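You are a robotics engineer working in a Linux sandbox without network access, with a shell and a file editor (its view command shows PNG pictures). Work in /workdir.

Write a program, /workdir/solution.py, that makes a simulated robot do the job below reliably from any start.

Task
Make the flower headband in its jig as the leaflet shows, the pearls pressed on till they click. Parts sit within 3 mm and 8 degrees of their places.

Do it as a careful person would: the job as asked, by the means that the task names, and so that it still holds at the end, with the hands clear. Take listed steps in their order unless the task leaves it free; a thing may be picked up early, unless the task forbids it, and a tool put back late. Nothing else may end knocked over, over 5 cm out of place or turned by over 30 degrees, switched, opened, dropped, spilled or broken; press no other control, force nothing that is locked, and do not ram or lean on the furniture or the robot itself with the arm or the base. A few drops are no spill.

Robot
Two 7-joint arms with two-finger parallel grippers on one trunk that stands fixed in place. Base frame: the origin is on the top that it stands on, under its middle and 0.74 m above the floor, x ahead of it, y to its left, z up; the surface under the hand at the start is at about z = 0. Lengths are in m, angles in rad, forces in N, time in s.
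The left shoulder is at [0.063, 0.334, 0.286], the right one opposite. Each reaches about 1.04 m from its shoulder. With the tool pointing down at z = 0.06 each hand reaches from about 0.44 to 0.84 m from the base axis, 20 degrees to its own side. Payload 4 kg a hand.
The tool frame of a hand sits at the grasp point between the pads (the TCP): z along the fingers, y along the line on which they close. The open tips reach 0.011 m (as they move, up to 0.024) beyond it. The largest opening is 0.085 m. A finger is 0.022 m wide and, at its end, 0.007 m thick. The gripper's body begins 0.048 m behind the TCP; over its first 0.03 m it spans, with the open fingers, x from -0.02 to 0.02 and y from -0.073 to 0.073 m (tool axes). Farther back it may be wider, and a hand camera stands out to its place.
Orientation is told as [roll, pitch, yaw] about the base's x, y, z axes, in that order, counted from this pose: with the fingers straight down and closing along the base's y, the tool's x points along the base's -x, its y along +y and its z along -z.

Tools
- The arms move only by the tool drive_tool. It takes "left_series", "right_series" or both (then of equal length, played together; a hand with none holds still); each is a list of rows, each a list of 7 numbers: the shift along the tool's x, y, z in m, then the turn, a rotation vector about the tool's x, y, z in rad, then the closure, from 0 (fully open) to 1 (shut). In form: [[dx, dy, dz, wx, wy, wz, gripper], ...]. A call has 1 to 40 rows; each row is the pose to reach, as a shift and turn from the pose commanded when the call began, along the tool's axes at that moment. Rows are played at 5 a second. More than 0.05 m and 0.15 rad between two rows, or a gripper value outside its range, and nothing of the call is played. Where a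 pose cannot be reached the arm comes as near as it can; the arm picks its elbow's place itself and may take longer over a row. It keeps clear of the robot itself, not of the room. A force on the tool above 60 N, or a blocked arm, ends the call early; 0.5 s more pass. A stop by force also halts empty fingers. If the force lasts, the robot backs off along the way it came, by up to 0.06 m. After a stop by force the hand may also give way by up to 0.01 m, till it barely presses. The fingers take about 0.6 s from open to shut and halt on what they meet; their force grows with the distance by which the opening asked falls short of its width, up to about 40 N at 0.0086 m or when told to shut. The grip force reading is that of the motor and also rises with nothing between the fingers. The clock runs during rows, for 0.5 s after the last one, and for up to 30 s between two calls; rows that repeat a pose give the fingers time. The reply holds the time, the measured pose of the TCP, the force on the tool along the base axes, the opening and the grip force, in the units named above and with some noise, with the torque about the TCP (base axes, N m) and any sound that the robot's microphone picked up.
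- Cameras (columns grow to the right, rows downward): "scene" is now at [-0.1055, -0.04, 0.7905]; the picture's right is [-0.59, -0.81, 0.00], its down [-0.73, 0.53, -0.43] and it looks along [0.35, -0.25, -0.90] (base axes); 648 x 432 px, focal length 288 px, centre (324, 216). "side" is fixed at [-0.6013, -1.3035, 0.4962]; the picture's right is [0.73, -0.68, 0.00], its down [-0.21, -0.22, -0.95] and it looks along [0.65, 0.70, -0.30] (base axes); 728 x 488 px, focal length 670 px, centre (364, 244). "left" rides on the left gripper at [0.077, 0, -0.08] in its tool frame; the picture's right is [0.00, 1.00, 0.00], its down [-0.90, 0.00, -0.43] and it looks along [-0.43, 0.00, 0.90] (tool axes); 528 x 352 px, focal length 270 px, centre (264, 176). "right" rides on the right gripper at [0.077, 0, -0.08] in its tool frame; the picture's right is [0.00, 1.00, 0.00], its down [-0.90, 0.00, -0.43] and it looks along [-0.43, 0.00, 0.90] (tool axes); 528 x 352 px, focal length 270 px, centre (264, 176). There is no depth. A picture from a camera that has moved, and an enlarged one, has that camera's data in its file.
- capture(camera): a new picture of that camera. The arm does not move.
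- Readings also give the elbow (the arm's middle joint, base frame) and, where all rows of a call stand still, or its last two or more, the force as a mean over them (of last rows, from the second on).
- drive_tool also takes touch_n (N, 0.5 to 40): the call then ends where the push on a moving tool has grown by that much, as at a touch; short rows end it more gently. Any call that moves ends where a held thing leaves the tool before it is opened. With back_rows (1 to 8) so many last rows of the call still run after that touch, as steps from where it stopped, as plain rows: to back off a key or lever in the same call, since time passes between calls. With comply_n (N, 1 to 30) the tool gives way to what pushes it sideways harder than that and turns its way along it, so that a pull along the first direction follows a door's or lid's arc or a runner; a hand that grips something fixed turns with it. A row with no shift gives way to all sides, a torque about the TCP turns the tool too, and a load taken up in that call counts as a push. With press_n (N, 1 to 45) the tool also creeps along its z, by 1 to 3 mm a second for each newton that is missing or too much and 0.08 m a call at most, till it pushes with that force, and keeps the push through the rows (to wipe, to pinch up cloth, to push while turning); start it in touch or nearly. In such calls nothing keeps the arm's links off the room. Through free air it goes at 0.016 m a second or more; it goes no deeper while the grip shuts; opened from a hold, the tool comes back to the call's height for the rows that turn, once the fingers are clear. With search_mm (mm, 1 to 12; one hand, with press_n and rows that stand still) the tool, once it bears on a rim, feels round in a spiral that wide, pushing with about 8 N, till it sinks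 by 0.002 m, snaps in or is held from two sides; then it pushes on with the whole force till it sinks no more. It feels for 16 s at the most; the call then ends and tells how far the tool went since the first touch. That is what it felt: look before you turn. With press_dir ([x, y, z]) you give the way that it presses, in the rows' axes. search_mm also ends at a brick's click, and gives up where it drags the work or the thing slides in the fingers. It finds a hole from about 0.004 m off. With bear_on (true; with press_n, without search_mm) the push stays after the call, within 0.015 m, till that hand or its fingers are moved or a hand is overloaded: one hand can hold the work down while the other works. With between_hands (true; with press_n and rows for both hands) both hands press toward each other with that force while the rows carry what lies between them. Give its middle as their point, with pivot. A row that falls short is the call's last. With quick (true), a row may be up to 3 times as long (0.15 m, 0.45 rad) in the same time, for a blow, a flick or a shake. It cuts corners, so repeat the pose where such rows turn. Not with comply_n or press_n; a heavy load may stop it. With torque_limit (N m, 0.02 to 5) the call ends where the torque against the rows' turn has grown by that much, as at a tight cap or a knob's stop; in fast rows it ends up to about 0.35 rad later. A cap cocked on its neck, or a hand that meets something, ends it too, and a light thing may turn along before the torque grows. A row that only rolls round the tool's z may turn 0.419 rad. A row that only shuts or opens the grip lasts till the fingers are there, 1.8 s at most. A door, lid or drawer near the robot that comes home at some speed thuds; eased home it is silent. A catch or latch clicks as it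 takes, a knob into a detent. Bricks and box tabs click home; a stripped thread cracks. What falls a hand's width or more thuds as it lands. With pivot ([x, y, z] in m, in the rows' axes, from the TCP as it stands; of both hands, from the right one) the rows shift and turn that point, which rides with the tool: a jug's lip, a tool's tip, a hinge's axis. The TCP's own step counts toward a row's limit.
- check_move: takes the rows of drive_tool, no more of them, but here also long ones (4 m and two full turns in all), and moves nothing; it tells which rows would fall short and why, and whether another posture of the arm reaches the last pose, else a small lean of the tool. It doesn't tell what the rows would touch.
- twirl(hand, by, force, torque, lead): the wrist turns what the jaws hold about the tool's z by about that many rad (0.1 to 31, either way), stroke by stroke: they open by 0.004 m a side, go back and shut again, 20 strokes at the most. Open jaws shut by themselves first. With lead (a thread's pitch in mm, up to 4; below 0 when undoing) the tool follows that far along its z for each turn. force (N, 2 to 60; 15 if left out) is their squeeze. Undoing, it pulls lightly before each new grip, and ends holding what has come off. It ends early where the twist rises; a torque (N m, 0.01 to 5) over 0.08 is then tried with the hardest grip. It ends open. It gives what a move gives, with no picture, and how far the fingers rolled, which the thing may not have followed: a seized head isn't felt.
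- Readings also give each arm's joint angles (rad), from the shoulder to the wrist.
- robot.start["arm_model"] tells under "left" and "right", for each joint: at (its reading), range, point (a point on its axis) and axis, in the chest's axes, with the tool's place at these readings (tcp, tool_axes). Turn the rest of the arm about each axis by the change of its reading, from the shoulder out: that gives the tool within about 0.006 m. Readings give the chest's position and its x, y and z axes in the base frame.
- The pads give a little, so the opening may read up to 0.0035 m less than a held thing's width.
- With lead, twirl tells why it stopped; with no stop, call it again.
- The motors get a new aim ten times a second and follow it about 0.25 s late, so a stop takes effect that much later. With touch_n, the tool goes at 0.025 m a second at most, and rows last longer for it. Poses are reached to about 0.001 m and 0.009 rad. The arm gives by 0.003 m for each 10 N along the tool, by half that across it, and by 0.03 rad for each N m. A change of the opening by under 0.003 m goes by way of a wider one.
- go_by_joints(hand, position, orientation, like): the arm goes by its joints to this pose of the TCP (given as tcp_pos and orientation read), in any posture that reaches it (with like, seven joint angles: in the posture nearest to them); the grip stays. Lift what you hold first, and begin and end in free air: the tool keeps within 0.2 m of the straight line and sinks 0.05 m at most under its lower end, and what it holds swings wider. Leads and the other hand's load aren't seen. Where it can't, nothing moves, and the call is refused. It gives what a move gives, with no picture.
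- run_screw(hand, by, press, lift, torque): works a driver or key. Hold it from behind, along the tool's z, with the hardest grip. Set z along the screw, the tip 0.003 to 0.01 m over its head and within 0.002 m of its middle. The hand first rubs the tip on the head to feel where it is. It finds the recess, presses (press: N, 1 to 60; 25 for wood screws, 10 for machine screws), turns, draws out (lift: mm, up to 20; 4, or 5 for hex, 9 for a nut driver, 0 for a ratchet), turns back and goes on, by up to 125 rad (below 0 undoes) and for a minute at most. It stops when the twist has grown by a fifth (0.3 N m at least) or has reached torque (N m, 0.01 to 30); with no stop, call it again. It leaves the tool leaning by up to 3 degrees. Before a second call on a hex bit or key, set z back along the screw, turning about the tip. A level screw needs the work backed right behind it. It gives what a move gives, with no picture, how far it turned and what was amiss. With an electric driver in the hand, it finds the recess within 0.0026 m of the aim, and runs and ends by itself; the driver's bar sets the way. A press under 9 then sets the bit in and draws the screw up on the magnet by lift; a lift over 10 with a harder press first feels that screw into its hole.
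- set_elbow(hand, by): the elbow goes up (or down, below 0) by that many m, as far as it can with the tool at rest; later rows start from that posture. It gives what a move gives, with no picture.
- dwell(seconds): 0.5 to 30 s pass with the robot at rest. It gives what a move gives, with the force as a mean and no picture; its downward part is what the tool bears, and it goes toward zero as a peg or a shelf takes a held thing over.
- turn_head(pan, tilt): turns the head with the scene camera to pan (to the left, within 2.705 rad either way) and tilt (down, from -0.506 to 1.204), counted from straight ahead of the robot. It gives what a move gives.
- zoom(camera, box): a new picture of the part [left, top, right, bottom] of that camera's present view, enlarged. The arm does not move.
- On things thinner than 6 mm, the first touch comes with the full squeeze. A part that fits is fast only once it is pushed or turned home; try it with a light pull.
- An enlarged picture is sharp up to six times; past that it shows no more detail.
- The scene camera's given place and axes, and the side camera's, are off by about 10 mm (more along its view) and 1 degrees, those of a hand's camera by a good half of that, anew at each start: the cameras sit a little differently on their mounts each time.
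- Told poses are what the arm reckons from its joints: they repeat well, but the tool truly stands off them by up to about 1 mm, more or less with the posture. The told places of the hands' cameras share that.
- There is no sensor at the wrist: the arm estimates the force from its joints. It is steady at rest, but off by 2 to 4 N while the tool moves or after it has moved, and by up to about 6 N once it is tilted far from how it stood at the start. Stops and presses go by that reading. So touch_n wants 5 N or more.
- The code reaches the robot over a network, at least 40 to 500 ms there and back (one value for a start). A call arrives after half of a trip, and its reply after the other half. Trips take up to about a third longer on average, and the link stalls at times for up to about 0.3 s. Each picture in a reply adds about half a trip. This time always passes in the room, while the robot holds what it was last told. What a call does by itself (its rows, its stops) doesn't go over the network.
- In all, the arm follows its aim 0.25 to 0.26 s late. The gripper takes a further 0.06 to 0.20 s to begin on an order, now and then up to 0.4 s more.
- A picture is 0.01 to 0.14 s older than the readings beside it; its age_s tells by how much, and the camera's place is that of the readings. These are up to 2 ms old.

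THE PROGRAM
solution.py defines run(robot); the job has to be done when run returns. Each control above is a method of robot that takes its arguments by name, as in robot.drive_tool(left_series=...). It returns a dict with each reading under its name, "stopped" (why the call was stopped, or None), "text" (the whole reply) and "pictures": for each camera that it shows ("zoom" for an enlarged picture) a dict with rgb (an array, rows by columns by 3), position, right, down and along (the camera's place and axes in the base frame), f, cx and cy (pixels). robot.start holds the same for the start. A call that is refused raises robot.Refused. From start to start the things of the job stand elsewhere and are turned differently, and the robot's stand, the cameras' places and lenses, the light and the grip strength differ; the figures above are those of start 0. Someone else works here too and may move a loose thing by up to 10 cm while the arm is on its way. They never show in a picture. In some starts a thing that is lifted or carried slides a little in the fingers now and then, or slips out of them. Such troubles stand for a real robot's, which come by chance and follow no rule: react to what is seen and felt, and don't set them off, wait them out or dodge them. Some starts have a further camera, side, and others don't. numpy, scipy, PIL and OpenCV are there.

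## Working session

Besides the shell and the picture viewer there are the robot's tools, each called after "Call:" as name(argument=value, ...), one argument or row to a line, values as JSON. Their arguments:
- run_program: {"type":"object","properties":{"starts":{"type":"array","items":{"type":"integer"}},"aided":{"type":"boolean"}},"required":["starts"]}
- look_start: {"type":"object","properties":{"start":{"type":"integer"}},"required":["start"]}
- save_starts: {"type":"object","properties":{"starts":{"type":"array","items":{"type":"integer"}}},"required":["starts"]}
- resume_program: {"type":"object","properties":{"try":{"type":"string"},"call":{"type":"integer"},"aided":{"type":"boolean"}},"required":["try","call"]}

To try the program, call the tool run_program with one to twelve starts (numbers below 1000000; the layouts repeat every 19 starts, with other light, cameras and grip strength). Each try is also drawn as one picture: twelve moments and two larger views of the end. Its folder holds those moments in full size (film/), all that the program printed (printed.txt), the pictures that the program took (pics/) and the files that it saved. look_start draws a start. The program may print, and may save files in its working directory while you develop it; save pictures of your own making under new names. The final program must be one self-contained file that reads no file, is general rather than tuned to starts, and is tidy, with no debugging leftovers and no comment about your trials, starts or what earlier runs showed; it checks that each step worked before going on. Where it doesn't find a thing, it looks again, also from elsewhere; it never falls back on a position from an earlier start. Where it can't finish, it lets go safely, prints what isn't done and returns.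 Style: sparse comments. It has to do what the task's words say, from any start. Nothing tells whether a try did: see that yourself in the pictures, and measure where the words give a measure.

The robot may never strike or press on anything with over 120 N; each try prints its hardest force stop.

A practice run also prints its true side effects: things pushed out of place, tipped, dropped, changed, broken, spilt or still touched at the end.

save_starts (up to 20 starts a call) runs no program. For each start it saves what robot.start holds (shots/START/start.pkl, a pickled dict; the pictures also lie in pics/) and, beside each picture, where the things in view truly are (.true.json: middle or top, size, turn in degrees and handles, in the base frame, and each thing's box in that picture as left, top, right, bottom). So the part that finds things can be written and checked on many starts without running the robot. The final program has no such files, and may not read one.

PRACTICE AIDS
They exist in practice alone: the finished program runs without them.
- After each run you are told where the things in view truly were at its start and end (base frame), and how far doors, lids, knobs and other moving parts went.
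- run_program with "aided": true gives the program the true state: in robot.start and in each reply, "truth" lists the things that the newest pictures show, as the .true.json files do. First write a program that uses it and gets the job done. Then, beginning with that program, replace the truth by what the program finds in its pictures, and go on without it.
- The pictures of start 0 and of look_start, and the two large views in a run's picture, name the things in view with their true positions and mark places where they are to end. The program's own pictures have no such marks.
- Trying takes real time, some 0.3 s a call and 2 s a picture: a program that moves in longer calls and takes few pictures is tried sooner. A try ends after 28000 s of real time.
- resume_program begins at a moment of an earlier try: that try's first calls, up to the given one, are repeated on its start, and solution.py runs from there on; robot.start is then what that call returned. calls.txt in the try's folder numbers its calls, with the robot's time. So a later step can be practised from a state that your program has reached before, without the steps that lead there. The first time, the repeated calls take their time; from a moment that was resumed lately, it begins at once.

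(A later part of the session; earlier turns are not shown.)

Call:
run_program(
  starts=[0,1,2,3,4,5,6,7,8,9,10,11],
  aided=true,
)

```text
start 0: the program ran to its end; ended at 357 s after 326 calls; force stops 0; side effects: none; picture: runs/013_start0/film.png
truly, at the start (base frame, m): headband middle [0.228, -0.189, 0.019], turned 165.0 degrees; leaf ring middle [0.179, -0.692, 0.023], turned -118.0 degrees; large petal ring middle [0.086, -0.72, 0.023], turned -118.0 degrees; small petal ring middle [0.211, -0.632, 0.023], turned -118.0 degrees; medium petal ring middle [0.149, -0.6, 0.023], turned -118.0 degrees; small petal ring middle [0.148, -0.752, 0.023], turned -118.0 degrees; medium petal ring middle [0.27, -0.663, 0.023], turned -118.0 degrees; small petal ring middle [0.118, -0.66, 0.023], turned -118.0 degrees; snap pearl middle [0.404, -0.217, 0.027], turned 88.0 degrees; snap pearl middle [0.403, -0.267, 0.027], turned 88.0 degrees; snap pearl middle [0.401, -0.317, 0.027], turned 88.0 degrees; screw finial middle [0.382, 0.015, 0.03], turned 90.0 degrees; barrel bead middle [0.334, 0.015, 0.028], turned -90.0 degrees; spacer bead middle [0.286, 0.015, 0.024], turned -90.0 degrees; round bead middle [0.382, 0.065, 0.028], turned -90.0 degrees; spacer bead middle [0.334, 0.065, 0.024], turned -90.0 degrees
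truly, at the end (base frame, m): headband middle [0.294, -0.475, 0.031], turned -90.0 degrees; leaf ring middle [0.349, -0.475, 0.029], turned -90.0 degrees; large petal ring middle [0.349, -0.475, 0.035], turned -31.0 degrees; small petal ring middle [0.349, -0.475, 0.041], turned -90.0 degrees; medium petal ring middle [0.327, -0.421, 0.029], turned -91.0 degrees; small petal ring middle [0.327, -0.421, 0.035], turned -30.0 degrees; medium petal ring middle [0.328, -0.528, 0.029], turned -86.0 degrees; small petal ring middle [0.327, -0.528, 0.035], turned -91.0 degrees; snap pearl middle [0.327, -0.421, 0.045], turned 58.0 degrees; snap pearl middle [0.349, -0.475, 0.051], turned 58.0 degrees; snap pearl middle [0.327, -0.528, 0.045], turned 44.0 degrees
#36 band: it no longer lies where it did; trying again
#326 SCORE ban 1.8/-0/-0/0; blu 2.3/-0/4/0; pur 1.4/-0/-1/0; gre 1.8/-0/-0/0; yel 1.3/-0/-1/0; yel 1.4/-0/-0/0; pin 1.8/-0/-1/0; whi 1.8/-0/-0/0; pea 1.3/-0/0/0; pea 1.4/-0/0/0; pea 1.8/-0/0/0
#326 END todo=0 real=576s cpu=18s

start 1: the program ran to its end; ended at 412 s after 327 calls; force stops 0; side effects: none; picture: runs/013_start1/film.png
truly, at the start (base frame, m): headband middle [0.192, 0.153, 0.019], turned 77.0 degrees; leaf ring middle [0.284, -0.327, 0.023], turned -97.0 degrees; large petal ring middle [0.207, -0.386, 0.023], turned -97.0 degrees; small petal ring middle [0.293, -0.26, 0.023], turned -97.0 degrees; medium petal ring middle [0.225, -0.251, 0.023], turned -97.0 degrees; small petal ring middle [0.276, -0.395, 0.023], turned -97.0 degrees; medium petal ring middle [0.359, -0.268, 0.023], turned -97.0 degrees; small petal ring middle [0.216, -0.319, 0.023], turned -97.0 degrees; snap pearl middle [0.381, 0.151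, 0.027], turned 100.0 degrees; snap pearl middle [0.39, 0.101, 0.027], turned 100.0 degrees; snap pearl middle [0.399, 0.052, 0.027], turned 100.0 degrees; leaflet middle [0.549, -0.103, 0.133], turned -87.0 degrees; pearl board middle [0.39, 0.101, 0.012], turned -80.0 degrees; petal board middle [0.281, -0.327, 0.013], turned -97.0 degrees
truly, at the end (base frame, m): headband middle [0.294, -0.075, 0.031], turned -89.0 degrees; leaf ring middle [0.348, -0.074, 0.029], turned -89.0 degrees; large petal ring middle [0.348, -0.074, 0.035], turned -89.0 degrees; small petal ring middle [0.349, -0.074, 0.041], turned -89.0 degrees; medium petal ring middle [0.327, -0.02, 0.029], turned -87.0 degrees; small petal ring middle [0.328, -0.128, 0.035], turned -90.0 degrees; medium petal ring middle [0.327, -0.128, 0.029], turned -90.0 degrees; small petal ring middle [0.326, -0.02, 0.035], turned -89.0 degrees; snap pearl middle [0.328, -0.128, 0.045], turned 72.0 degrees; snap pearl middle [0.326, -0.021, 0.045], turned 86.0 degrees; snap pearl middle [0.349, -0.074, 0.051], turned 115.0 degrees
#327 SCORE ban 1.7/-0/1/0; blu 1.2/-0/-0/0; pur 1.9/-0/3/0; gre 1.0/-0/1/0; yel 2.2/-0/-0/0; yel 1.4/-0/1/0; pin 1.0/-0/1/0; whi 1.8/-0/1/0; pea 2.2/-0/0/0; pea 0.5/-0/0/0; pea 1.8/-0/0/0
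#327 END todo=0 real=627s cpu=16s

start 2: the program ran to its end; ended at 392 s after 320 calls; force stops 0; side effects: none; picture: runs/013_start2/film.png
truly, at the start (base frame, m): headband middle [0.204, -0.163, 0.019], turned -158.0 degrees; leaf ring middle [0.193, -0.685, 0.023], turned -120.0 degrees; large petal ring middle [0.099, -0.71, 0.023], turned -120.0 degrees; small petal ring middle [0.227, -0.627, 0.023], turned -120.0 degrees; medium petal ring middle [0.167, -0.592, 0.023], turned -120.0 degrees; small petal ring middle [0.158, -0.744, 0.023], turned -120.0 degrees; medium petal ring middle [0.285, -0.66, 0.023], turned -120.0 degrees; small petal ring middle [0.133, -0.651, 0.023], turned -120.0 degrees; snap pearl middle [0.497, -0.204, 0.027], turned 62.0 degrees; snap pearl middle [0.473, -0.248, 0.027], turned 62.0 degrees; snap pearl middle [0.45, -0.292, 0.027], turned 62.0 degrees; petal board middle [0.19, -0.684, 0.013], turned -120.0 degrees; screw finial middle [0.382, 0.015, 0.03], turned 90.0 degrees; round bead middle [0.382, 0.065, 0.028], turned -90.0 degrees; round bead middle [0.382, 0.115, 0.028], turned -90.0 degrees; barrel bead middle [0.334, 0.015, 0.028], turned -90.0 degrees
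truly, at the end (base frame, m): headband middle [0.293, -0.475, 0.031], turned -91.0 degrees; leaf ring middle [0.349, -0.476, 0.029], turned -46.0 degrees; large petal ring middle [0.349, -0.476, 0.035], turned -91.0 degrees; small petal ring middle [0.349, -0.476, 0.041], turned -91.0 degrees; medium petal ring middle [0.328, -0.422, 0.029], turned -91.0 degrees; small petal ring middle [0.328, -0.422, 0.035], turned -91.0 degrees; medium petal ring middle [0.326, -0.529, 0.029], turned -91.0 degrees; small petal ring middle [0.326, -0.529, 0.035], turned -91.0 degrees; snap pearl middle [0.348, -0.476, 0.051], turned 16.0 degrees; snap pearl middle [0.328, -0.422, 0.045], turned 31.0 degrees; snap pearl middle [0.326, -0.529, 0.045], turned 16.0 degrees
#320 SCORE ban 1.6/-0/-1/0; blu 1.8/-0/-1/0; pur 3.3/-0/-1/0; gre 3.1/-0/-1/0; yel 1.8/-0/-1/0; yel 3.3/-0/-1/0; pin 3.1/-0/-1/0; whi 3.1/-0/-1/0; pea 1.8/-0/0/0; pea 3.3/-0/0/0; pea 2.4/-0/0/0
#320 END todo=0 real=603s cpu=18s

start 3: the program ran to its end; ended at 500 s after 444 calls; force stops 0; side effects: none; picture: runs/013_start3/film.png
truly, at the start (base frame, m): headband middle [0.206, 0.189, 0.019], turned -152.0 degrees; leaf ring middle [0.312, -0.352, 0.023], turned -119.0 degrees; large petal ring middle [0.219, -0.378, 0.023], turned -119.0 degrees; small petal ring middle [0.345, -0.293, 0.023], turned -119.0 degrees; medium petal ring middle [0.285, -0.259, 0.023], turned -119.0 degrees; small petal ring middle [0.279, -0.412, 0.023], turned -119.0 degrees; medium petal ring middle [0.404, -0.325, 0.023], turned -119.0 degrees; small petal ring middle [0.252, -0.319, 0.023], turned -119.0 degrees; snap pearl middle [0.41, 0.208, 0.027], turned 91.0 degrees; snap pearl middle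 [0.411, 0.158, 0.027], turned 91.0 degrees; snap pearl middle [0.412, 0.108, 0.027], turned 91.0 degrees; leaflet middle [0.593, -0.003, 0.133], turned -80.0 degrees; pearl board middle [0.411, 0.158, 0.012], turned -89.0 degrees; petal board middle [0.309, -0.351, 0.013], turned -119.0 degrees; screw finial middle [0.382, 0.415, 0.03], turned 90.0 degrees; barrel bead middle [0.334, 0.415, 0.028], turned -90.0 degrees
truly, at the end (base frame, m): headband middle [0.292, -0.073, 0.031], turned -88.0 degrees; leaf ring middle [0.347, -0.072, 0.029], turned -134.0 degrees; large petal ring middle [0.347, -0.073, 0.035], turned -88.0 degrees; small petal ring middle [0.347, -0.073, 0.041], turned -88.0 degrees; medium petal ring middle [0.324, -0.019, 0.029], turned -88.0 degrees; small petal ring middle [0.327, -0.126, 0.035], turned -89.0 degrees; medium petal ring middle [0.326, -0.126, 0.029], turned -88.0 degrees; small petal ring middle [0.324, -0.019, 0.035], turned -88.0 degrees; snap pearl middle [0.347, -0.072, 0.051], turned 63.0 degrees; snap pearl middle [0.324, -0.019, 0.045], turned 63.0 degrees; snap pearl middle [0.326, -0.126, 0.045], turned 63.0 degrees
#76 band: it does not lie on the white line; trying again
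#101 band: it does not lie on the white line; trying again
#126 band: it does not lie on the white line; trying again
#151 band: it does not lie on the white line; trying again
#444 SCORE ban 2.1/0/2/0; blu 3.3/0/2/0; pur 3.7/0/2/0; gre 3.8/0/1/0; yel 3.6/0/1/0; yel 3.7/0/2/0; pin 2.8/0/2/0; whi 2.8/0/2/0; pea 3.3/0/0/0; pea 3.7/0/0/0; pea 3.8/0/0/0
#444 END todo=0 real=733s cpu=24s

start 4: the program ran to its end; ended at 585 s after 438 calls; force stops 0; side effects: none; picture: runs/013_start4/film.png
truly, at the start (base frame, m): headband middle [0.196, 0.304, 0.019], turned -1.0 degrees; leaf ring middle [0.312, -0.243, 0.023], turned -107.0 degrees; large petal ring middle [0.226, -0.287, 0.023], turned -107.0 degrees; small petal ring middle [0.332, -0.178, 0.023], turned -107.0 degrees; medium petal ring middle [0.266, -0.157, 0.023], turned -107.0 degrees; small petal ring middle [0.292, -0.308, 0.023], turned -107.0 degrees; medium petal ring middle [0.396, -0.198, 0.023], turned -107.0 degrees; small petal ring middle [0.246, -0.222, 0.023], turned -107.0 degrees; snap pearl middle [0.373, 0.237, 0.027], turned 104.0 degrees; snap pearl middle [0.386, 0.189, 0.027], turned 104.0 degrees; snap pearl middle [0.398, 0.14, 0.027], turned 104.0 degrees; leaflet middle [0.584, 0.058, 0.133], turned -93.0 degrees; pearl board middle [0.386, 0.189, 0.012], turned -76.0 degrees; petal board middle [0.309, -0.242, 0.013], turned -107.0 degrees; screw finial middle [0.382, 0.515, 0.03], turned 90.0 degrees; barrel bead middle [0.334, 0.515, 0.028], turned -90.0 degrees
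truly, at the end (base frame, m): headband middle [0.292, 0.026, 0.031], turned -88.0 degrees; leaf ring middle [0.347, 0.028, 0.029], turned -44.0 degrees; large petal ring middle [0.347, 0.028, 0.035], turned -89.0 degrees; small petal ring middle [0.347, 0.028, 0.041], turned -89.0 degrees; medium petal ring middle [0.323, 0.081, 0.029], turned -89.0 degrees; small petal ring middle [0.327, -0.026, 0.035], turned -90.0 degrees; medium petal ring middle [0.327, -0.026, 0.029], turned -90.0 degrees; small petal ring middle [0.323, 0.081, 0.035], turned -89.0 degrees; snap pearl middle [0.324, 0.081, 0.045], turned 74.0 degrees; snap pearl middle [0.347, 0.028, 0.051], turned 74.0 degrees; snap pearl middle [0.327, -0.026, 0.045], turned 75.0 degrees
#83 band: it does not lie on the white line; trying again
#108 band: it does not lie on the white line; trying again
#355 searching
#438 SCORE ban 1.4/-0/2/0; blu 3.6/-0/-0/0; pur 4.3/-0/1/0; gre 3.9/-0/1/0; yel 3.6/-0/-0/0; yel 4.3/-0/1/0; pin 3.9/-0/1/0; whi 3.9/-0/1/0; pea 3.6/-0/0/0; pea 3.8/-0/0/0; pea 3.9/-0/0/0
#438 END todo=0 real=804s cpu=23s

start 5: the program ran to its end; ended at 450 s after 401 calls; force stops 0; side effects: none; picture: runs/013_start5/film.png
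truly, at the start (base frame, m): headband middle [0.235, 0.299, 0.019], turned -4.0 degrees; leaf ring middle [0.159, -0.142, 0.023], turned -87.0 degrees; large petal ring middle [0.093, -0.213, 0.023], turned -87.0 degrees; small petal ring middle [0.156, -0.074, 0.023], turned -87.0 degrees; medium petal ring middle [0.087, -0.077, 0.023], turned -87.0 degrees; small petal ring middle [0.162, -0.21, 0.023], turned -87.0 degrees; medium petal ring middle [0.223, -0.071, 0.023], turned -87.0 degrees; small petal ring middle [0.09, -0.145, 0.023], turned -87.0 degrees; snap pearl middle [0.36, 0.332, 0.027], turned 90.0 degrees; snap pearl middle [0.36, 0.282, 0.027], turned 90.0 degrees; snap pearl middle [0.36, 0.232, 0.027], turned 90.0 degrees; leaflet middle [0.54, 0.073, 0.133], turned -87.0 degrees; leaflet middle [0.564, 0.83, 0.133], turned -90.0 degrees; pearl board middle [0.36, 0.282, 0.012], turned -90.0 degrees; bead board middle [0.26, 0.615, 0.013], turned -90.0 degrees; petal board middle [0.156, -0.142, 0.013], turned -87.0 degrees
truly, at the end (base frame, m): headband middle [0.241, 0.073, 0.031], turned -91.0 degrees; leaf ring middle [0.296, 0.072, 0.029], turned -46.0 degrees; large petal ring middle [0.297, 0.072, 0.035], turned -92.0 degrees; small petal ring middle [0.296, 0.072, 0.041], turned -46.0 degrees; medium petal ring middle [0.276, 0.126, 0.029], turned -18.0 degrees; small petal ring middle [0.276, 0.126, 0.035], turned -31.0 degrees; medium petal ring middle [0.274, 0.019, 0.029], turned -92.0 degrees; small petal ring middle [0.274, 0.019, 0.035], turned -30.0 degrees; snap pearl middle [0.296, 0.072, 0.051], turned 45.0 degrees; snap pearl middle [0.276, 0.126, 0.045], turned 60.0 degrees; snap pearl middle [0.273, 0.019,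 0.045], turned 65.0 degrees; screw finial middle [0.188, 0.615, 0.03], turned 90.0 degrees; round bead middle [0.188, 0.565, 0.028], turned -90.0 degrees
#130 purple: it does not sit right on its post; trying again
#153 purple: it does not sit right on its post; trying again
#173 searching
#321 pearl: no click; trying again
#401 SCORE ban 1.1/0/-1/0; blu 1.8/0/-2/0; pur 2.4/0/0/0; gre 2.3/0/-1/0; yel 1.8/0/0/0; yel 2.4/0/-1/0; pin 2.5/0/-2/0; whi 2.3/0/-1/0; pea 2.1/0/0/0; pea 2.4/0/0/0; pea 2.3/0/0/0
#401 END todo=0 real=686s cpu=20s

start 6: the program ran to its end; ended at 332 s after 302 calls; force stops 0; side effects: none; picture: runs/013_start6/film.png
truly, at the start (base frame, m): headband middle [0.031, -0.169, 0.019], turned -139.0 degrees; leaf ring middle [0.388, -0.39, 0.023], turned -40.0 degrees; large petal ring middle [0.396, -0.486, 0.023], turned -40.0 degrees; small petal ring middle [0.336, -0.346, 0.023], turned -40.0 degrees; medium petal ring middle [0.292, -0.399, 0.023], turned -40.0 degrees; small petal ring middle [0.44, -0.433, 0.023], turned -40.0 degrees; medium petal ring middle [0.379, -0.295, 0.023], turned -40.0 degrees; small petal ring middle [0.344, -0.443, 0.023], turned -40.0 degrees; snap pearl middle [0.053, 0.149, 0.027], turned 148.0 degrees; snap pearl middle [0.096, 0.123, 0.027], turned 148.0 degrees; snap pearl middle [0.138, 0.096, 0.027], turned 148.0 degrees; petal board middle [0.386, -0.392, 0.013], turned -40.0 degrees; leaflet middle [0.393, 0.151, 0.133], turned -54.0 degrees
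truly, at the end (base frame, m): headband middle [0.26, -0.129, 0.031], turned -46.0 degrees; leaf ring middle [0.299, -0.091, 0.029], turned 44.0 degrees; large petal ring middle [0.396, -0.486, 0.023], turned -40.0 degrees; small petal ring middle [0.336, -0.346, 0.023], turned -40.0 degrees; medium petal ring middle [0.247, -0.068, 0.029], turned 26.0 degrees; small petal ring middle [0.247, -0.067, 0.035], turned 16.0 degrees; medium petal ring middle [0.321, -0.144, 0.029], turned -46.0 degrees; small petal ring middle [0.321, -0.144, 0.035], turned 14.0 degrees; snap pearl middle [0.053, 0.149, 0.027], turned 148.0 degrees; snap pearl middle [0.096, 0.123, 0.027], turned 148.0 degrees; snap pearl middle [0.138, 0.096, 0.027], turned 148.0 degrees; leaflet middle [0.393, 0.151, 0.133], turned -54.0 degrees; pearl board middle [0.096, 0.123, 0.012], turned -32.0 degrees
#59 band: it no longer lies where it did; trying again
#85 band: it does not lie on the white line; trying again
#298 Stopped: no pink part was found. Not done: pink (middle), white (middle), pearl (right), pearl (left), pearl (middle)
#302 SCORE ban 0.3/-0/-1/0; blu 0.9/-0/-1/0; pur 1.6/-0/-1/0; gre 1.2/-0/-1/0; yel 0.9/-0/-1/0; yel 1.2/-0/1/0; pin 407.9/-12/5/0; whi 56.6/-6/16/0; pea 301.1/-18/0/0; pea 195.4/-18/0/0; pea 245.7/-24/0/0
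#302 END todo=5 real=497s cpu=15s

start 7: the program ran to its end; ended at 398 s after 339 calls; force stops 0; side effects: none; picture: runs/013_start7/film.png
truly, at the start (base frame, m): headband middle [0.214, 0.283, 0.019], turned 155.0 degrees; leaf ring middle [0.278, -0.249, 0.023], turned -82.0 degrees; large petal ring middle [0.219, -0.326, 0.023], turned -82.0 degrees; small petal ring middle [0.269, -0.181, 0.023], turned -82.0 degrees; medium petal ring middle [0.2, -0.191, 0.023], turned -82.0 degrees; small petal ring middle [0.287, -0.316, 0.023], turned -82.0 degrees; medium petal ring middle [0.335, -0.172, 0.023], turned -82.0 degrees; small petal ring middle [0.209, -0.258, 0.023], turned -82.0 degrees; snap pearl middle [0.384, 0.349, 0.027], turned 99.0 degrees; snap pearl middle [0.391, 0.3, 0.027], turned 99.0 degrees; snap pearl middle [0.399, 0.25, 0.027], turned 99.0 degrees; leaflet middle [0.57, 0.017, 0.133], turned -80.0 degrees; pearl board middle [0.391, 0.3, 0.012], turned -81.0 degrees; petal board middle [0.275, -0.249, 0.013], turned -82.0 degrees; screw finial middle [0.382, 0.515, 0.03], turned 90.0 degrees; round bead middle [0.382, 0.565, 0.028], turned -90.0 degrees
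truly, at the end (base frame, m): headband middle [0.291, 0.027, 0.031], turned -89.0 degrees; leaf ring middle [0.346, 0.028, 0.029], turned -42.0 degrees; large petal ring middle [0.346, 0.028, 0.035], turned -28.0 degrees; small petal ring middle [0.346, 0.028, 0.041], turned -43.0 degrees; medium petal ring middle [0.323, 0.081, 0.029], turned -17.0 degrees; small petal ring middle [0.323, 0.081, 0.035], turned -27.0 degrees; medium petal ring middle [0.326, -0.026, 0.029], turned -87.0 degrees; small petal ring middle [0.326, -0.026, 0.035], turned -87.0 degrees; snap pearl middle [0.326, -0.026, 0.045], turned 41.0 degrees; snap pearl middle [0.346, 0.028, 0.051], turned 55.0 degrees; snap pearl middle [0.323, 0.081, 0.045], turned 71.0 degrees
#339 SCORE ban 2.0/-0/1/0; blu 3.0/-0/3/0; pur 2.7/-0/1/0; gre 2.9/-0/3/0; yel 3.0/-0/3/0; yel 2.7/-0/3/0; pin 2.9/-0/2/0; whi 2.9/-0/2/0; pea 3.0/-0/0/0; pea 2.7/-0/0/0; pea 2.9/-0/0/0
#339 END todo=0 real=590s cpu=17s

start 8: the program ran to its end; ended at 31 s after 17 calls; force stops 0; side effects: none; picture: runs/013_start8/film.png
truly, at the start (base frame, m): headband middle [0.19, -0.104, 0.019], turned 43.0 degrees; leaf ring middle [0.239, -0.635, 0.023], turned -115.0 degrees; large petal ring middle [0.148, -0.668, 0.023], turned -115.0 degrees; small petal ring middle [0.267, -0.573, 0.023], turned -115.0 degrees; medium petal ring middle [0.204, -0.545, 0.023], turned -115.0 degrees; small petal ring middle [0.21, -0.697, 0.023], turned -115.0 degrees; medium petal ring middle [0.328, -0.601, 0.023], turned -115.0 degrees; small petal ring middle [0.176, -0.606, 0.023], turned -115.0 degrees; snap pearl middle [0.432, -0.094, 0.027], turned 96.0 degrees; snap pearl middle [0.437, -0.144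, 0.027], turned 96.0 degrees; snap pearl middle [0.442, -0.194, 0.027], turned 96.0 degrees; pearl board middle [0.437, -0.144, 0.012], turned -84.0 degrees; screw finial middle [0.382, 0.115, 0.03], turned 90.0 degrees; barrel bead middle [0.334, 0.115, 0.028], turned -90.0 degrees; round bead middle [0.382, 0.165, 0.028], turned -90.0 degrees; petal board middle [0.236, -0.634, 0.013], turned -115.0 degrees
truly, at the end (base frame, m): headband middle [0.19, -0.104, 0.019], turned 43.0 degrees; leaf ring middle [0.239, -0.635, 0.023], turned -115.0 degrees; large petal ring middle [0.148, -0.668, 0.023], turned -115.0 degrees; small petal ring middle [0.267, -0.573, 0.023], turned -115.0 degrees; medium petal ring middle [0.204, -0.545, 0.023], turned -115.0 degrees; small petal ring middle [0.21, -0.697, 0.023], turned -115.0 degrees; medium petal ring middle [0.328, -0.601, 0.023], turned -115.0 degrees; small petal ring middle [0.176, -0.606, 0.023], turned -115.0 degrees; snap pearl middle [0.432, -0.094, 0.027], turned 96.0 degrees; snap pearl middle [0.437, -0.144, 0.027], turned 96.0 degrees; snap pearl middle [0.442, -0.194, 0.027], turned 96.0 degrees
#12 Stopped: row 11 steps farther than a row can; nothing moved. Not done: band (jig), blue (right), purple (left), green (middle), yellow (right), yellow (left), pink (middle), white (middle), pearl (right), pearl (left), pearl (middle)
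#16 SCORE ban 262.9/-12/129/0; blu 179.3/-6/-29/0; pur 262.0/-6/-29/0; gre 292.0/-6/16/0; yel 166.6/-12/-29/0; yel 265.3/-12/-29/0; pin 365.4/-12/-29/0; whi 224.0/-18/16/0; pea 250.8/-18/0/0; pea 165.1/-18/0/0; pea 193.6/-24/0/0
#16 END todo=11 real=38s cpu=1s

start 9: the program ran to its end; ended at 652 s after 584 calls; force stops 0; side effects: none; picture: runs/013_start9/film.png
truly, at the start (base frame, m): headband middle [0.133, 0.145, 0.019], turned -18.0 degrees; leaf ring middle [0.299, -0.363, 0.023], turned -95.0 degrees; large petal ring middle [0.224, -0.424, 0.023], turned -95.0 degrees; small petal ring middle [0.305, -0.295, 0.023], turned -95.0 degrees; medium petal ring middle [0.236, -0.289, 0.023], turned -95.0 degrees; small petal ring middle [0.293, -0.431, 0.023], turned -95.0 degrees; medium petal ring middle [0.372, -0.301, 0.023], turned -95.0 degrees; small petal ring middle [0.23, -0.357, 0.023], turned -95.0 degrees; snap pearl middle [0.372, 0.198, 0.027], turned 91.0 degrees; snap pearl middle [0.373, 0.148, 0.027], turned 91.0 degrees; snap pearl middle [0.373, 0.098, 0.027], turned 91.0 degrees; leaflet middle [0.572, -0.146, 0.133], turned -101.0 degrees; petal board middle [0.296, -0.363, 0.013], turned -95.0 degrees; pearl board middle [0.373, 0.148, 0.012], turned -89.0 degrees
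truly, at the end (base frame, m): headband middle [0.291, -0.075, 0.031], turned -90.0 degrees; leaf ring middle [0.346, -0.075, 0.029], turned -91.0 degrees; large petal ring middle [0.346, -0.075, 0.035], turned -32.0 degrees; small petal ring middle [0.346, -0.075, 0.041], turned -45.0 degrees; medium petal ring middle [0.325, -0.021, 0.029], turned -88.0 degrees; small petal ring middle [0.325, -0.021, 0.035], turned -30.0 degrees; medium petal ring middle [0.325, -0.129, 0.029], turned -88.0 degrees; small petal ring middle [0.325, -0.129, 0.035], turned -92.0 degrees; snap pearl middle [0.325, -0.128, 0.045], turned 63.0 degrees; snap pearl middle [0.324, -0.021, 0.045], turned 76.0 degrees; snap pearl middle [0.354, -0.081, 0.052], turned 115.0 degrees
#146 searching
#150 green: it does not sit right on its post; trying again
#193 searching
#197 yellow: it does not sit right on its post; trying again
#246 searching
#351 pearl: the right hand was stopped on its way; trying again
#435 searching
#437 pearl: no click; trying again
#464 pearl: it no longer lies where it did; trying again
#478 pearl: it no longer lies where it did; trying again
#506 pearl: it no longer lies where it did; trying again
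#514 pearl: it no longer lies where it did; trying again
#563 pearl: it no longer lies where it did; trying again
#580 pearl: it no longer lies where it did; trying again
#580 Stopped: the pearl part would not go on. Not done: pearl (middle)
#584 SCORE ban 0.2/-0/-0/0; blu 0.8/-0/2/0; pur 0.6/-0/2/0; gre 0.3/-0/-1/0; yel 0.8/-0/-2/0; yel 0.6/-0/-0/0; pin 0.3/-0/-2/0; whi 0.3/-0/-0/0; pea 0.4/-0/0/0; pea 0.5/-0/0/0; pea 10.0/1/0/100
#584 END todo=1 real=1006s cpu=45s

start 10: the program ran to its end; ended at 28 s after 22 calls; force stops 0; side effects: none; picture: runs/013_start10/film.png
truly, at the start (base frame, m): headband middle [0.173, 0.173, 0.019], turned -176.0 degrees; leaf ring middle [0.315, -0.465, 0.023], turned -122.0 degrees; large petal ring middle [0.221, -0.486, 0.023], turned -122.0 degrees; small petal ring middle [0.351, -0.407, 0.023], turned -122.0 degrees; medium petal ring middle [0.292, -0.371, 0.023], turned -122.0 degrees; small petal ring middle [0.279, -0.523, 0.023], turned -122.0 degrees; medium petal ring middle [0.408, -0.442, 0.023], turned -122.0 degrees; small petal ring middle [0.256, -0.429, 0.023], turned -122.0 degrees; snap pearl middle [0.394, 0.011, 0.027], turned 101.0 degrees; snap pearl middle [0.403, -0.038, 0.027], turned 101.0 degrees; snap pearl middle [0.413, -0.087, 0.027], turned 101.0 degrees; petal board middle [0.313, -0.463, 0.013], turned -122.0 degrees; leaflet middle [0.599, -0.232, 0.133], turned -96.0 degrees; pearl board middle [0.403, -0.038, 0.012], turned -79.0 degrees
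truly, at the end (base frame, m): headband middle [0.173, 0.173, 0.019], turned -176.0 degrees; leaf ring middle [0.315, -0.465, 0.023], turned -122.0 degrees; large petal ring middle [0.221, -0.486, 0.023], turned -122.0 degrees; small petal ring middle [0.351, -0.407, 0.023], turned -122.0 degrees; medium petal ring middle [0.292, -0.371, 0.023], turned -122.0 degrees; small petal ring middle [0.279, -0.523, 0.023], turned -122.0 degrees; medium petal ring middle [0.408, -0.442, 0.023], turned -122.0 degrees; small petal ring middle [0.256, -0.429, 0.023], turned -122.0 degrees; snap pearl middle [0.394, 0.011, 0.027], turned 101.0 degrees; snap pearl middle [0.403, -0.038, 0.027], turned 101.0 degrees; snap pearl middle [0.413, -0.087, 0.027], turned 101.0 degrees
#21 Stopped: the jig and its leaflet were not found. Not done: band (jig), blue (right), purple (left), green (middle), yellow (right), yellow (left), pink (middle), white (middle), pearl (right), pearl (left), pearl (middle)
#22 SCORE ban 383.9/-12/-90/0; blu 165.1/-6/-36/0; pur 265.4/-6/-36/0; gre 307.2/-6/9/0; yel 189.0/-12/24/0; yel 295.8/-12/24/0; pin 356.4/-12/24/0; whi 244.8/-18/9/0; pea 143.7/-18/0/0; pea 70.8/-18/0/0; pea 86.6/-24/0/0
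#22 END todo=11 real=41s cpu=2s

start 11: the program ran to its end; ended at 357 s after 317 calls; force stops 0; side effects: none; picture: runs/013_start11/film.png
truly, at the start (base frame, m): headband middle [0.249, 0.43, 0.019], turned -56.0 degrees; leaf ring middle [0.196, -0.134, 0.023], turned -72.0 degrees; large petal ring middle [0.152, -0.22, 0.023], turned -72.0 degrees; small petal ring middle [0.175, -0.069, 0.023], turned -72.0 degrees; medium petal ring middle [0.11, -0.091, 0.023], turned -72.0 degrees; small petal ring middle [0.218, -0.198, 0.023], turned -72.0 degrees; medium petal ring middle [0.239, -0.048, 0.023], turned -72.0 degrees; small petal ring middle [0.131, -0.155, 0.023], turned -72.0 degrees; snap pearl middle [0.395, 0.447, 0.027], turned 98.0 degrees; snap pearl middle [0.402, 0.397, 0.027], turned 98.0 degrees; snap pearl middle [0.409, 0.348, 0.027], turned 98.0 degrees; leaflet middle [0.556, 0.076, 0.133], turned -87.0 degrees; screw finial middle [0.382, 0.615, 0.03], turned 90.0 degrees; round bead middle [0.382, 0.665, 0.028], turned -90.0 degrees; pearl board middle [0.402, 0.397, 0.012], turned -82.0 degrees; round bead middle [0.382, 0.715, 0.028], turned -90.0 degrees
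truly, at the end (base frame, m): headband middle [0.291, 0.123, 0.031], turned -91.0 degrees; leaf ring middle [0.346, 0.123, 0.029], turned -46.0 degrees; large petal ring middle [0.346, 0.123, 0.035], turned -31.0 degrees; small petal ring middle [0.346, 0.123, 0.041], turned -45.0 degrees; medium petal ring middle [0.325, 0.177, 0.029], turned -19.0 degrees; small petal ring middle [0.325, 0.177, 0.035], turned -31.0 degrees; medium petal ring middle [0.324, 0.07, 0.029], turned -18.0 degrees; small petal ring middle [0.324, 0.069, 0.035], turned -30.0 degrees; snap pearl middle [0.324, 0.07, 0.045], turned 37.0 degrees; snap pearl middle [0.346, 0.123, 0.051], turned 52.0 degrees; snap pearl middle [0.325, 0.176, 0.045], turned 66.0 degrees
#317 SCORE ban 0.5/-0/-1/0; blu 0.6/-0/0/0; pur 0.0/-0/-1/0; gre 0.6/-0/-1/0; yel 1.2/-0/0/0; yel 0.0/-0/-1/0; pin 0.6/-0/-1/0; whi 0.6/-0/0/0; pea 0.6/-0/0/0; pea 1.0/-0/0/0; pea 0.6/-0/0/0
#317 END todo=0 real=549s cpu=15s
```

```bash
cd /workdir; for d in $(ls -d runs/013_* | sort -t t -k3 -n); do echo $d; cut -c1-330 $d/printed.txt; done
```

```text
runs/013_start0
#36 band: it no longer lies where it did; trying again
#326 SCORE ban 1.8/-0/-0/0; blu 2.3/-0/4/0; pur 1.4/-0/-1/0; gre 1.8/-0/-0/0; yel 1.3/-0/-1/0; yel 1.4/-0/-0/0; pin 1.8/-0/-1/0; whi 1.8/-0/-0/0; pea 1.3/-0/0/0; pea 1.4/-0/0/0; pea 1.8/-0/0/0
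#326 END todo=0 real=576s cpu=18s
runs/013_start1
#327 SCORE ban 1.7/-0/1/0; blu 1.2/-0/-0/0; pur 1.9/-0/3/0; gre 1.0/-0/1/0; yel 2.2/-0/-0/0; yel 1.4/-0/1/0; pin 1.0/-0/1/0; whi 1.8/-0/1/0; pea 2.2/-0/0/0; pea 0.5/-0/0/0; pea 1.8/-0/0/0
#327 END todo=0 real=627s cpu=16s
runs/013_start2
#320 SCORE ban 1.6/-0/-1/0; blu 1.8/-0/-1/0; pur 3.3/-0/-1/0; gre 3.1/-0/-1/0; yel 1.8/-0/-1/0; yel 3.3/-0/-1/0; pin 3.1/-0/-1/0; whi 3.1/-0/-1/0; pea 1.8/-0/0/0; pea 3.3/-0/0/0; pea 2.4/-0/0/0
#320 END todo=0 real=603s cpu=18s
runs/013_start3
#76 band: it does not lie on the white line; trying again
#101 band: it does not lie on the white line; trying again
#126 band: it does not lie on the white line; trying again
#151 band: it does not lie on the white line; trying again
#444 SCORE ban 2.1/0/2/0; blu 3.3/0/2/0; pur 3.7/0/2/0; gre 3.8/0/1/0; yel 3.6/0/1/0; yel 3.7/0/2/0; pin 2.8/0/2/0; whi 2.8/0/2/0; pea 3.3/0/0/0; pea 3.7/0/0/0; pea 3.8/0/0/0
#444 END todo=0 real=733s cpu=24s
runs/013_start4
#83 band: it does not lie on the white line; trying again
#108 band: it does not lie on the white line; trying again
#355 searching
#438 SCORE ban 1.4/-0/2/0; blu 3.6/-0/-0/0; pur 4.3/-0/1/0; gre 3.9/-0/1/0; yel 3.6/-0/-0/0; yel 4.3/-0/1/0; pin 3.9/-0/1/0; whi 3.9/-0/1/0; pea 3.6/-0/0/0; pea 3.8/-0/0/0; pea 3.9/-0/0/0
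#438 END todo=0 real=804s cpu=23s
runs/013_start5
#130 purple: it does not sit right on its post; trying again
#153 purple: it does not sit right on its post; trying again
#173 searching
#321 pearl: no click; trying again
#401 SCORE ban 1.1/0/-1/0; blu 1.8/0/-2/0; pur 2.4/0/0/0; gre 2.3/0/-1/0; yel 1.8/0/0/0; yel 2.4/0/-1/0; pin 2.5/0/-2/0; whi 2.3/0/-1/0; pea 2.1/0/0/0; pea 2.4/0/0/0; pea 2.3/0/0/0
#401 END todo=0 real=686s cpu=20s
runs/013_start6
#59 band: it no longer lies where it did; trying again
#85 band: it does not lie on the white line; trying again
#298 Stopped: no pink part was found. Not done: pink (middle), white (middle), pearl (right), pearl (left), pearl (middle)
#302 SCORE ban 0.3/-0/-1/0; blu 0.9/-0/-1/0; pur 1.6/-0/-1/0; gre 1.2/-0/-1/0; yel 0.9/-0/-1/0; yel 1.2/-0/1/0; pin 407.9/-12/5/0; whi 56.6/-6/16/0; pea 301.1/-18/0/0; pea 195.4/-18/0/0; pea 245.7/-24/0/0
#302 END todo=5 real=497s cpu=15s
runs/013_start7
#339 SCORE ban 2.0/-0/1/0; blu 3.0/-0/3/0; pur 2.7/-0/1/0; gre 2.9/-0/3/0; yel 3.0/-0/3/0; yel 2.7/-0/3/0; pin 2.9/-0/2/0; whi 2.9/-0/2/0; pea 3.0/-0/0/0; pea 2.7/-0/0/0; pea 2.9/-0/0/0
#339 END todo=0 real=590s cpu=17s
runs/013_start8
#12 Stopped: row 11 steps farther than a row can; nothing moved. Not done: band (jig), blue (right), purple (left), green (middle), yellow (right), yellow (left), pink (middle), white (middle), pearl (right), pearl (left), pearl (middle)
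#16 SCORE ban 262.9/-12/129/0; blu 179.3/-6/-29/0; pur 262.0/-6/-29/0; gre 292.0/-6/16/0; yel 166.6/-12/-29/0; yel 265.3/-12/-29/0; pin 365.4/-12/-29/0; whi 224.0/-18/16/0; pea 250.8/-18/0/0; pea 165.1/-18/0/0; pea 193.6/-24/0/0
#16 END todo=11 real=38s cpu=1s
runs/013_start9
#146 searching
#150 green: it does not sit right on its post; trying again
#193 searching
#197 yellow: it does not sit right on its post; trying again
#246 searching
#351 pearl: the right hand was stopped on its way; trying again
#435 searching
#437 pearl: no click; trying again
#464 pearl: it no longer lies where it did; trying again
#478 pearl: it no longer lies where it did; trying again
#506 pearl: it no longer lies where it did; trying again
#514 pearl: it no longer lies where it did; trying again
#563 pearl: it no longer lies where it did; trying again
#580 pearl: it no longer lies where it did; trying again
#580 Stopped: the pearl part would not go on. Not done: pearl (middle)
#584 SCORE ban 0.2/-0/-0/0; blu 0.8/-0/2/0; pur 0.6/-0/2/0; gre 0.3/-0/-1/0; yel 0.8/-0/-2/0; yel 0.6/-0/-0/0; pin 0.3/-0/-2/0; whi 0.3/-0/-0/0; pea 0.4/-0/0/0; pea 0.5/-0/0/0; pea 10.0/1/0/100
#584 END todo=1 real=1006s cpu=45s
runs/013_start10
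#21 Stopped: the jig and its leaflet were not found. Not done: band (jig), blue (right), purple (left), green (middle), yellow (right), yellow (left), pink (middle), white (middle), pearl (right), pearl (left), pearl (middle)
#22 SCORE ban 383.9/-12/-90/0; blu 165.1/-6/-36/0; pur 265.4/-6/-36/0; gre 307.2/-6/9/0; yel 189.0/-12/24/0; yel 295.8/-12/24/0; pin 356.4/-12/24/0; whi 244.8/-18/9/0; pea 143.7/-18/0/0; pea 70.8/-18/0/0; pea 86.6/-24/0/0
#22 END todo=11 real=41s cpu=2s
runs/013_start11
#317 SCORE ban 0.5/-0/-1/0; blu 0.6/-0/0/0; pur 0.0/-0/-1/0; gre 0.6/-0/-1/0; yel 1.2/-0/0/0; yel 0.0/-0/-1/0; pin 0.6/-0/-1/0; whi 0.6/-0/0/0; pea 0.6/-0/0/0; pea 1.0/-0/0/0; pea 0.6/-0/0/0
#317 END todo=0 real=549s cpu=15s
```

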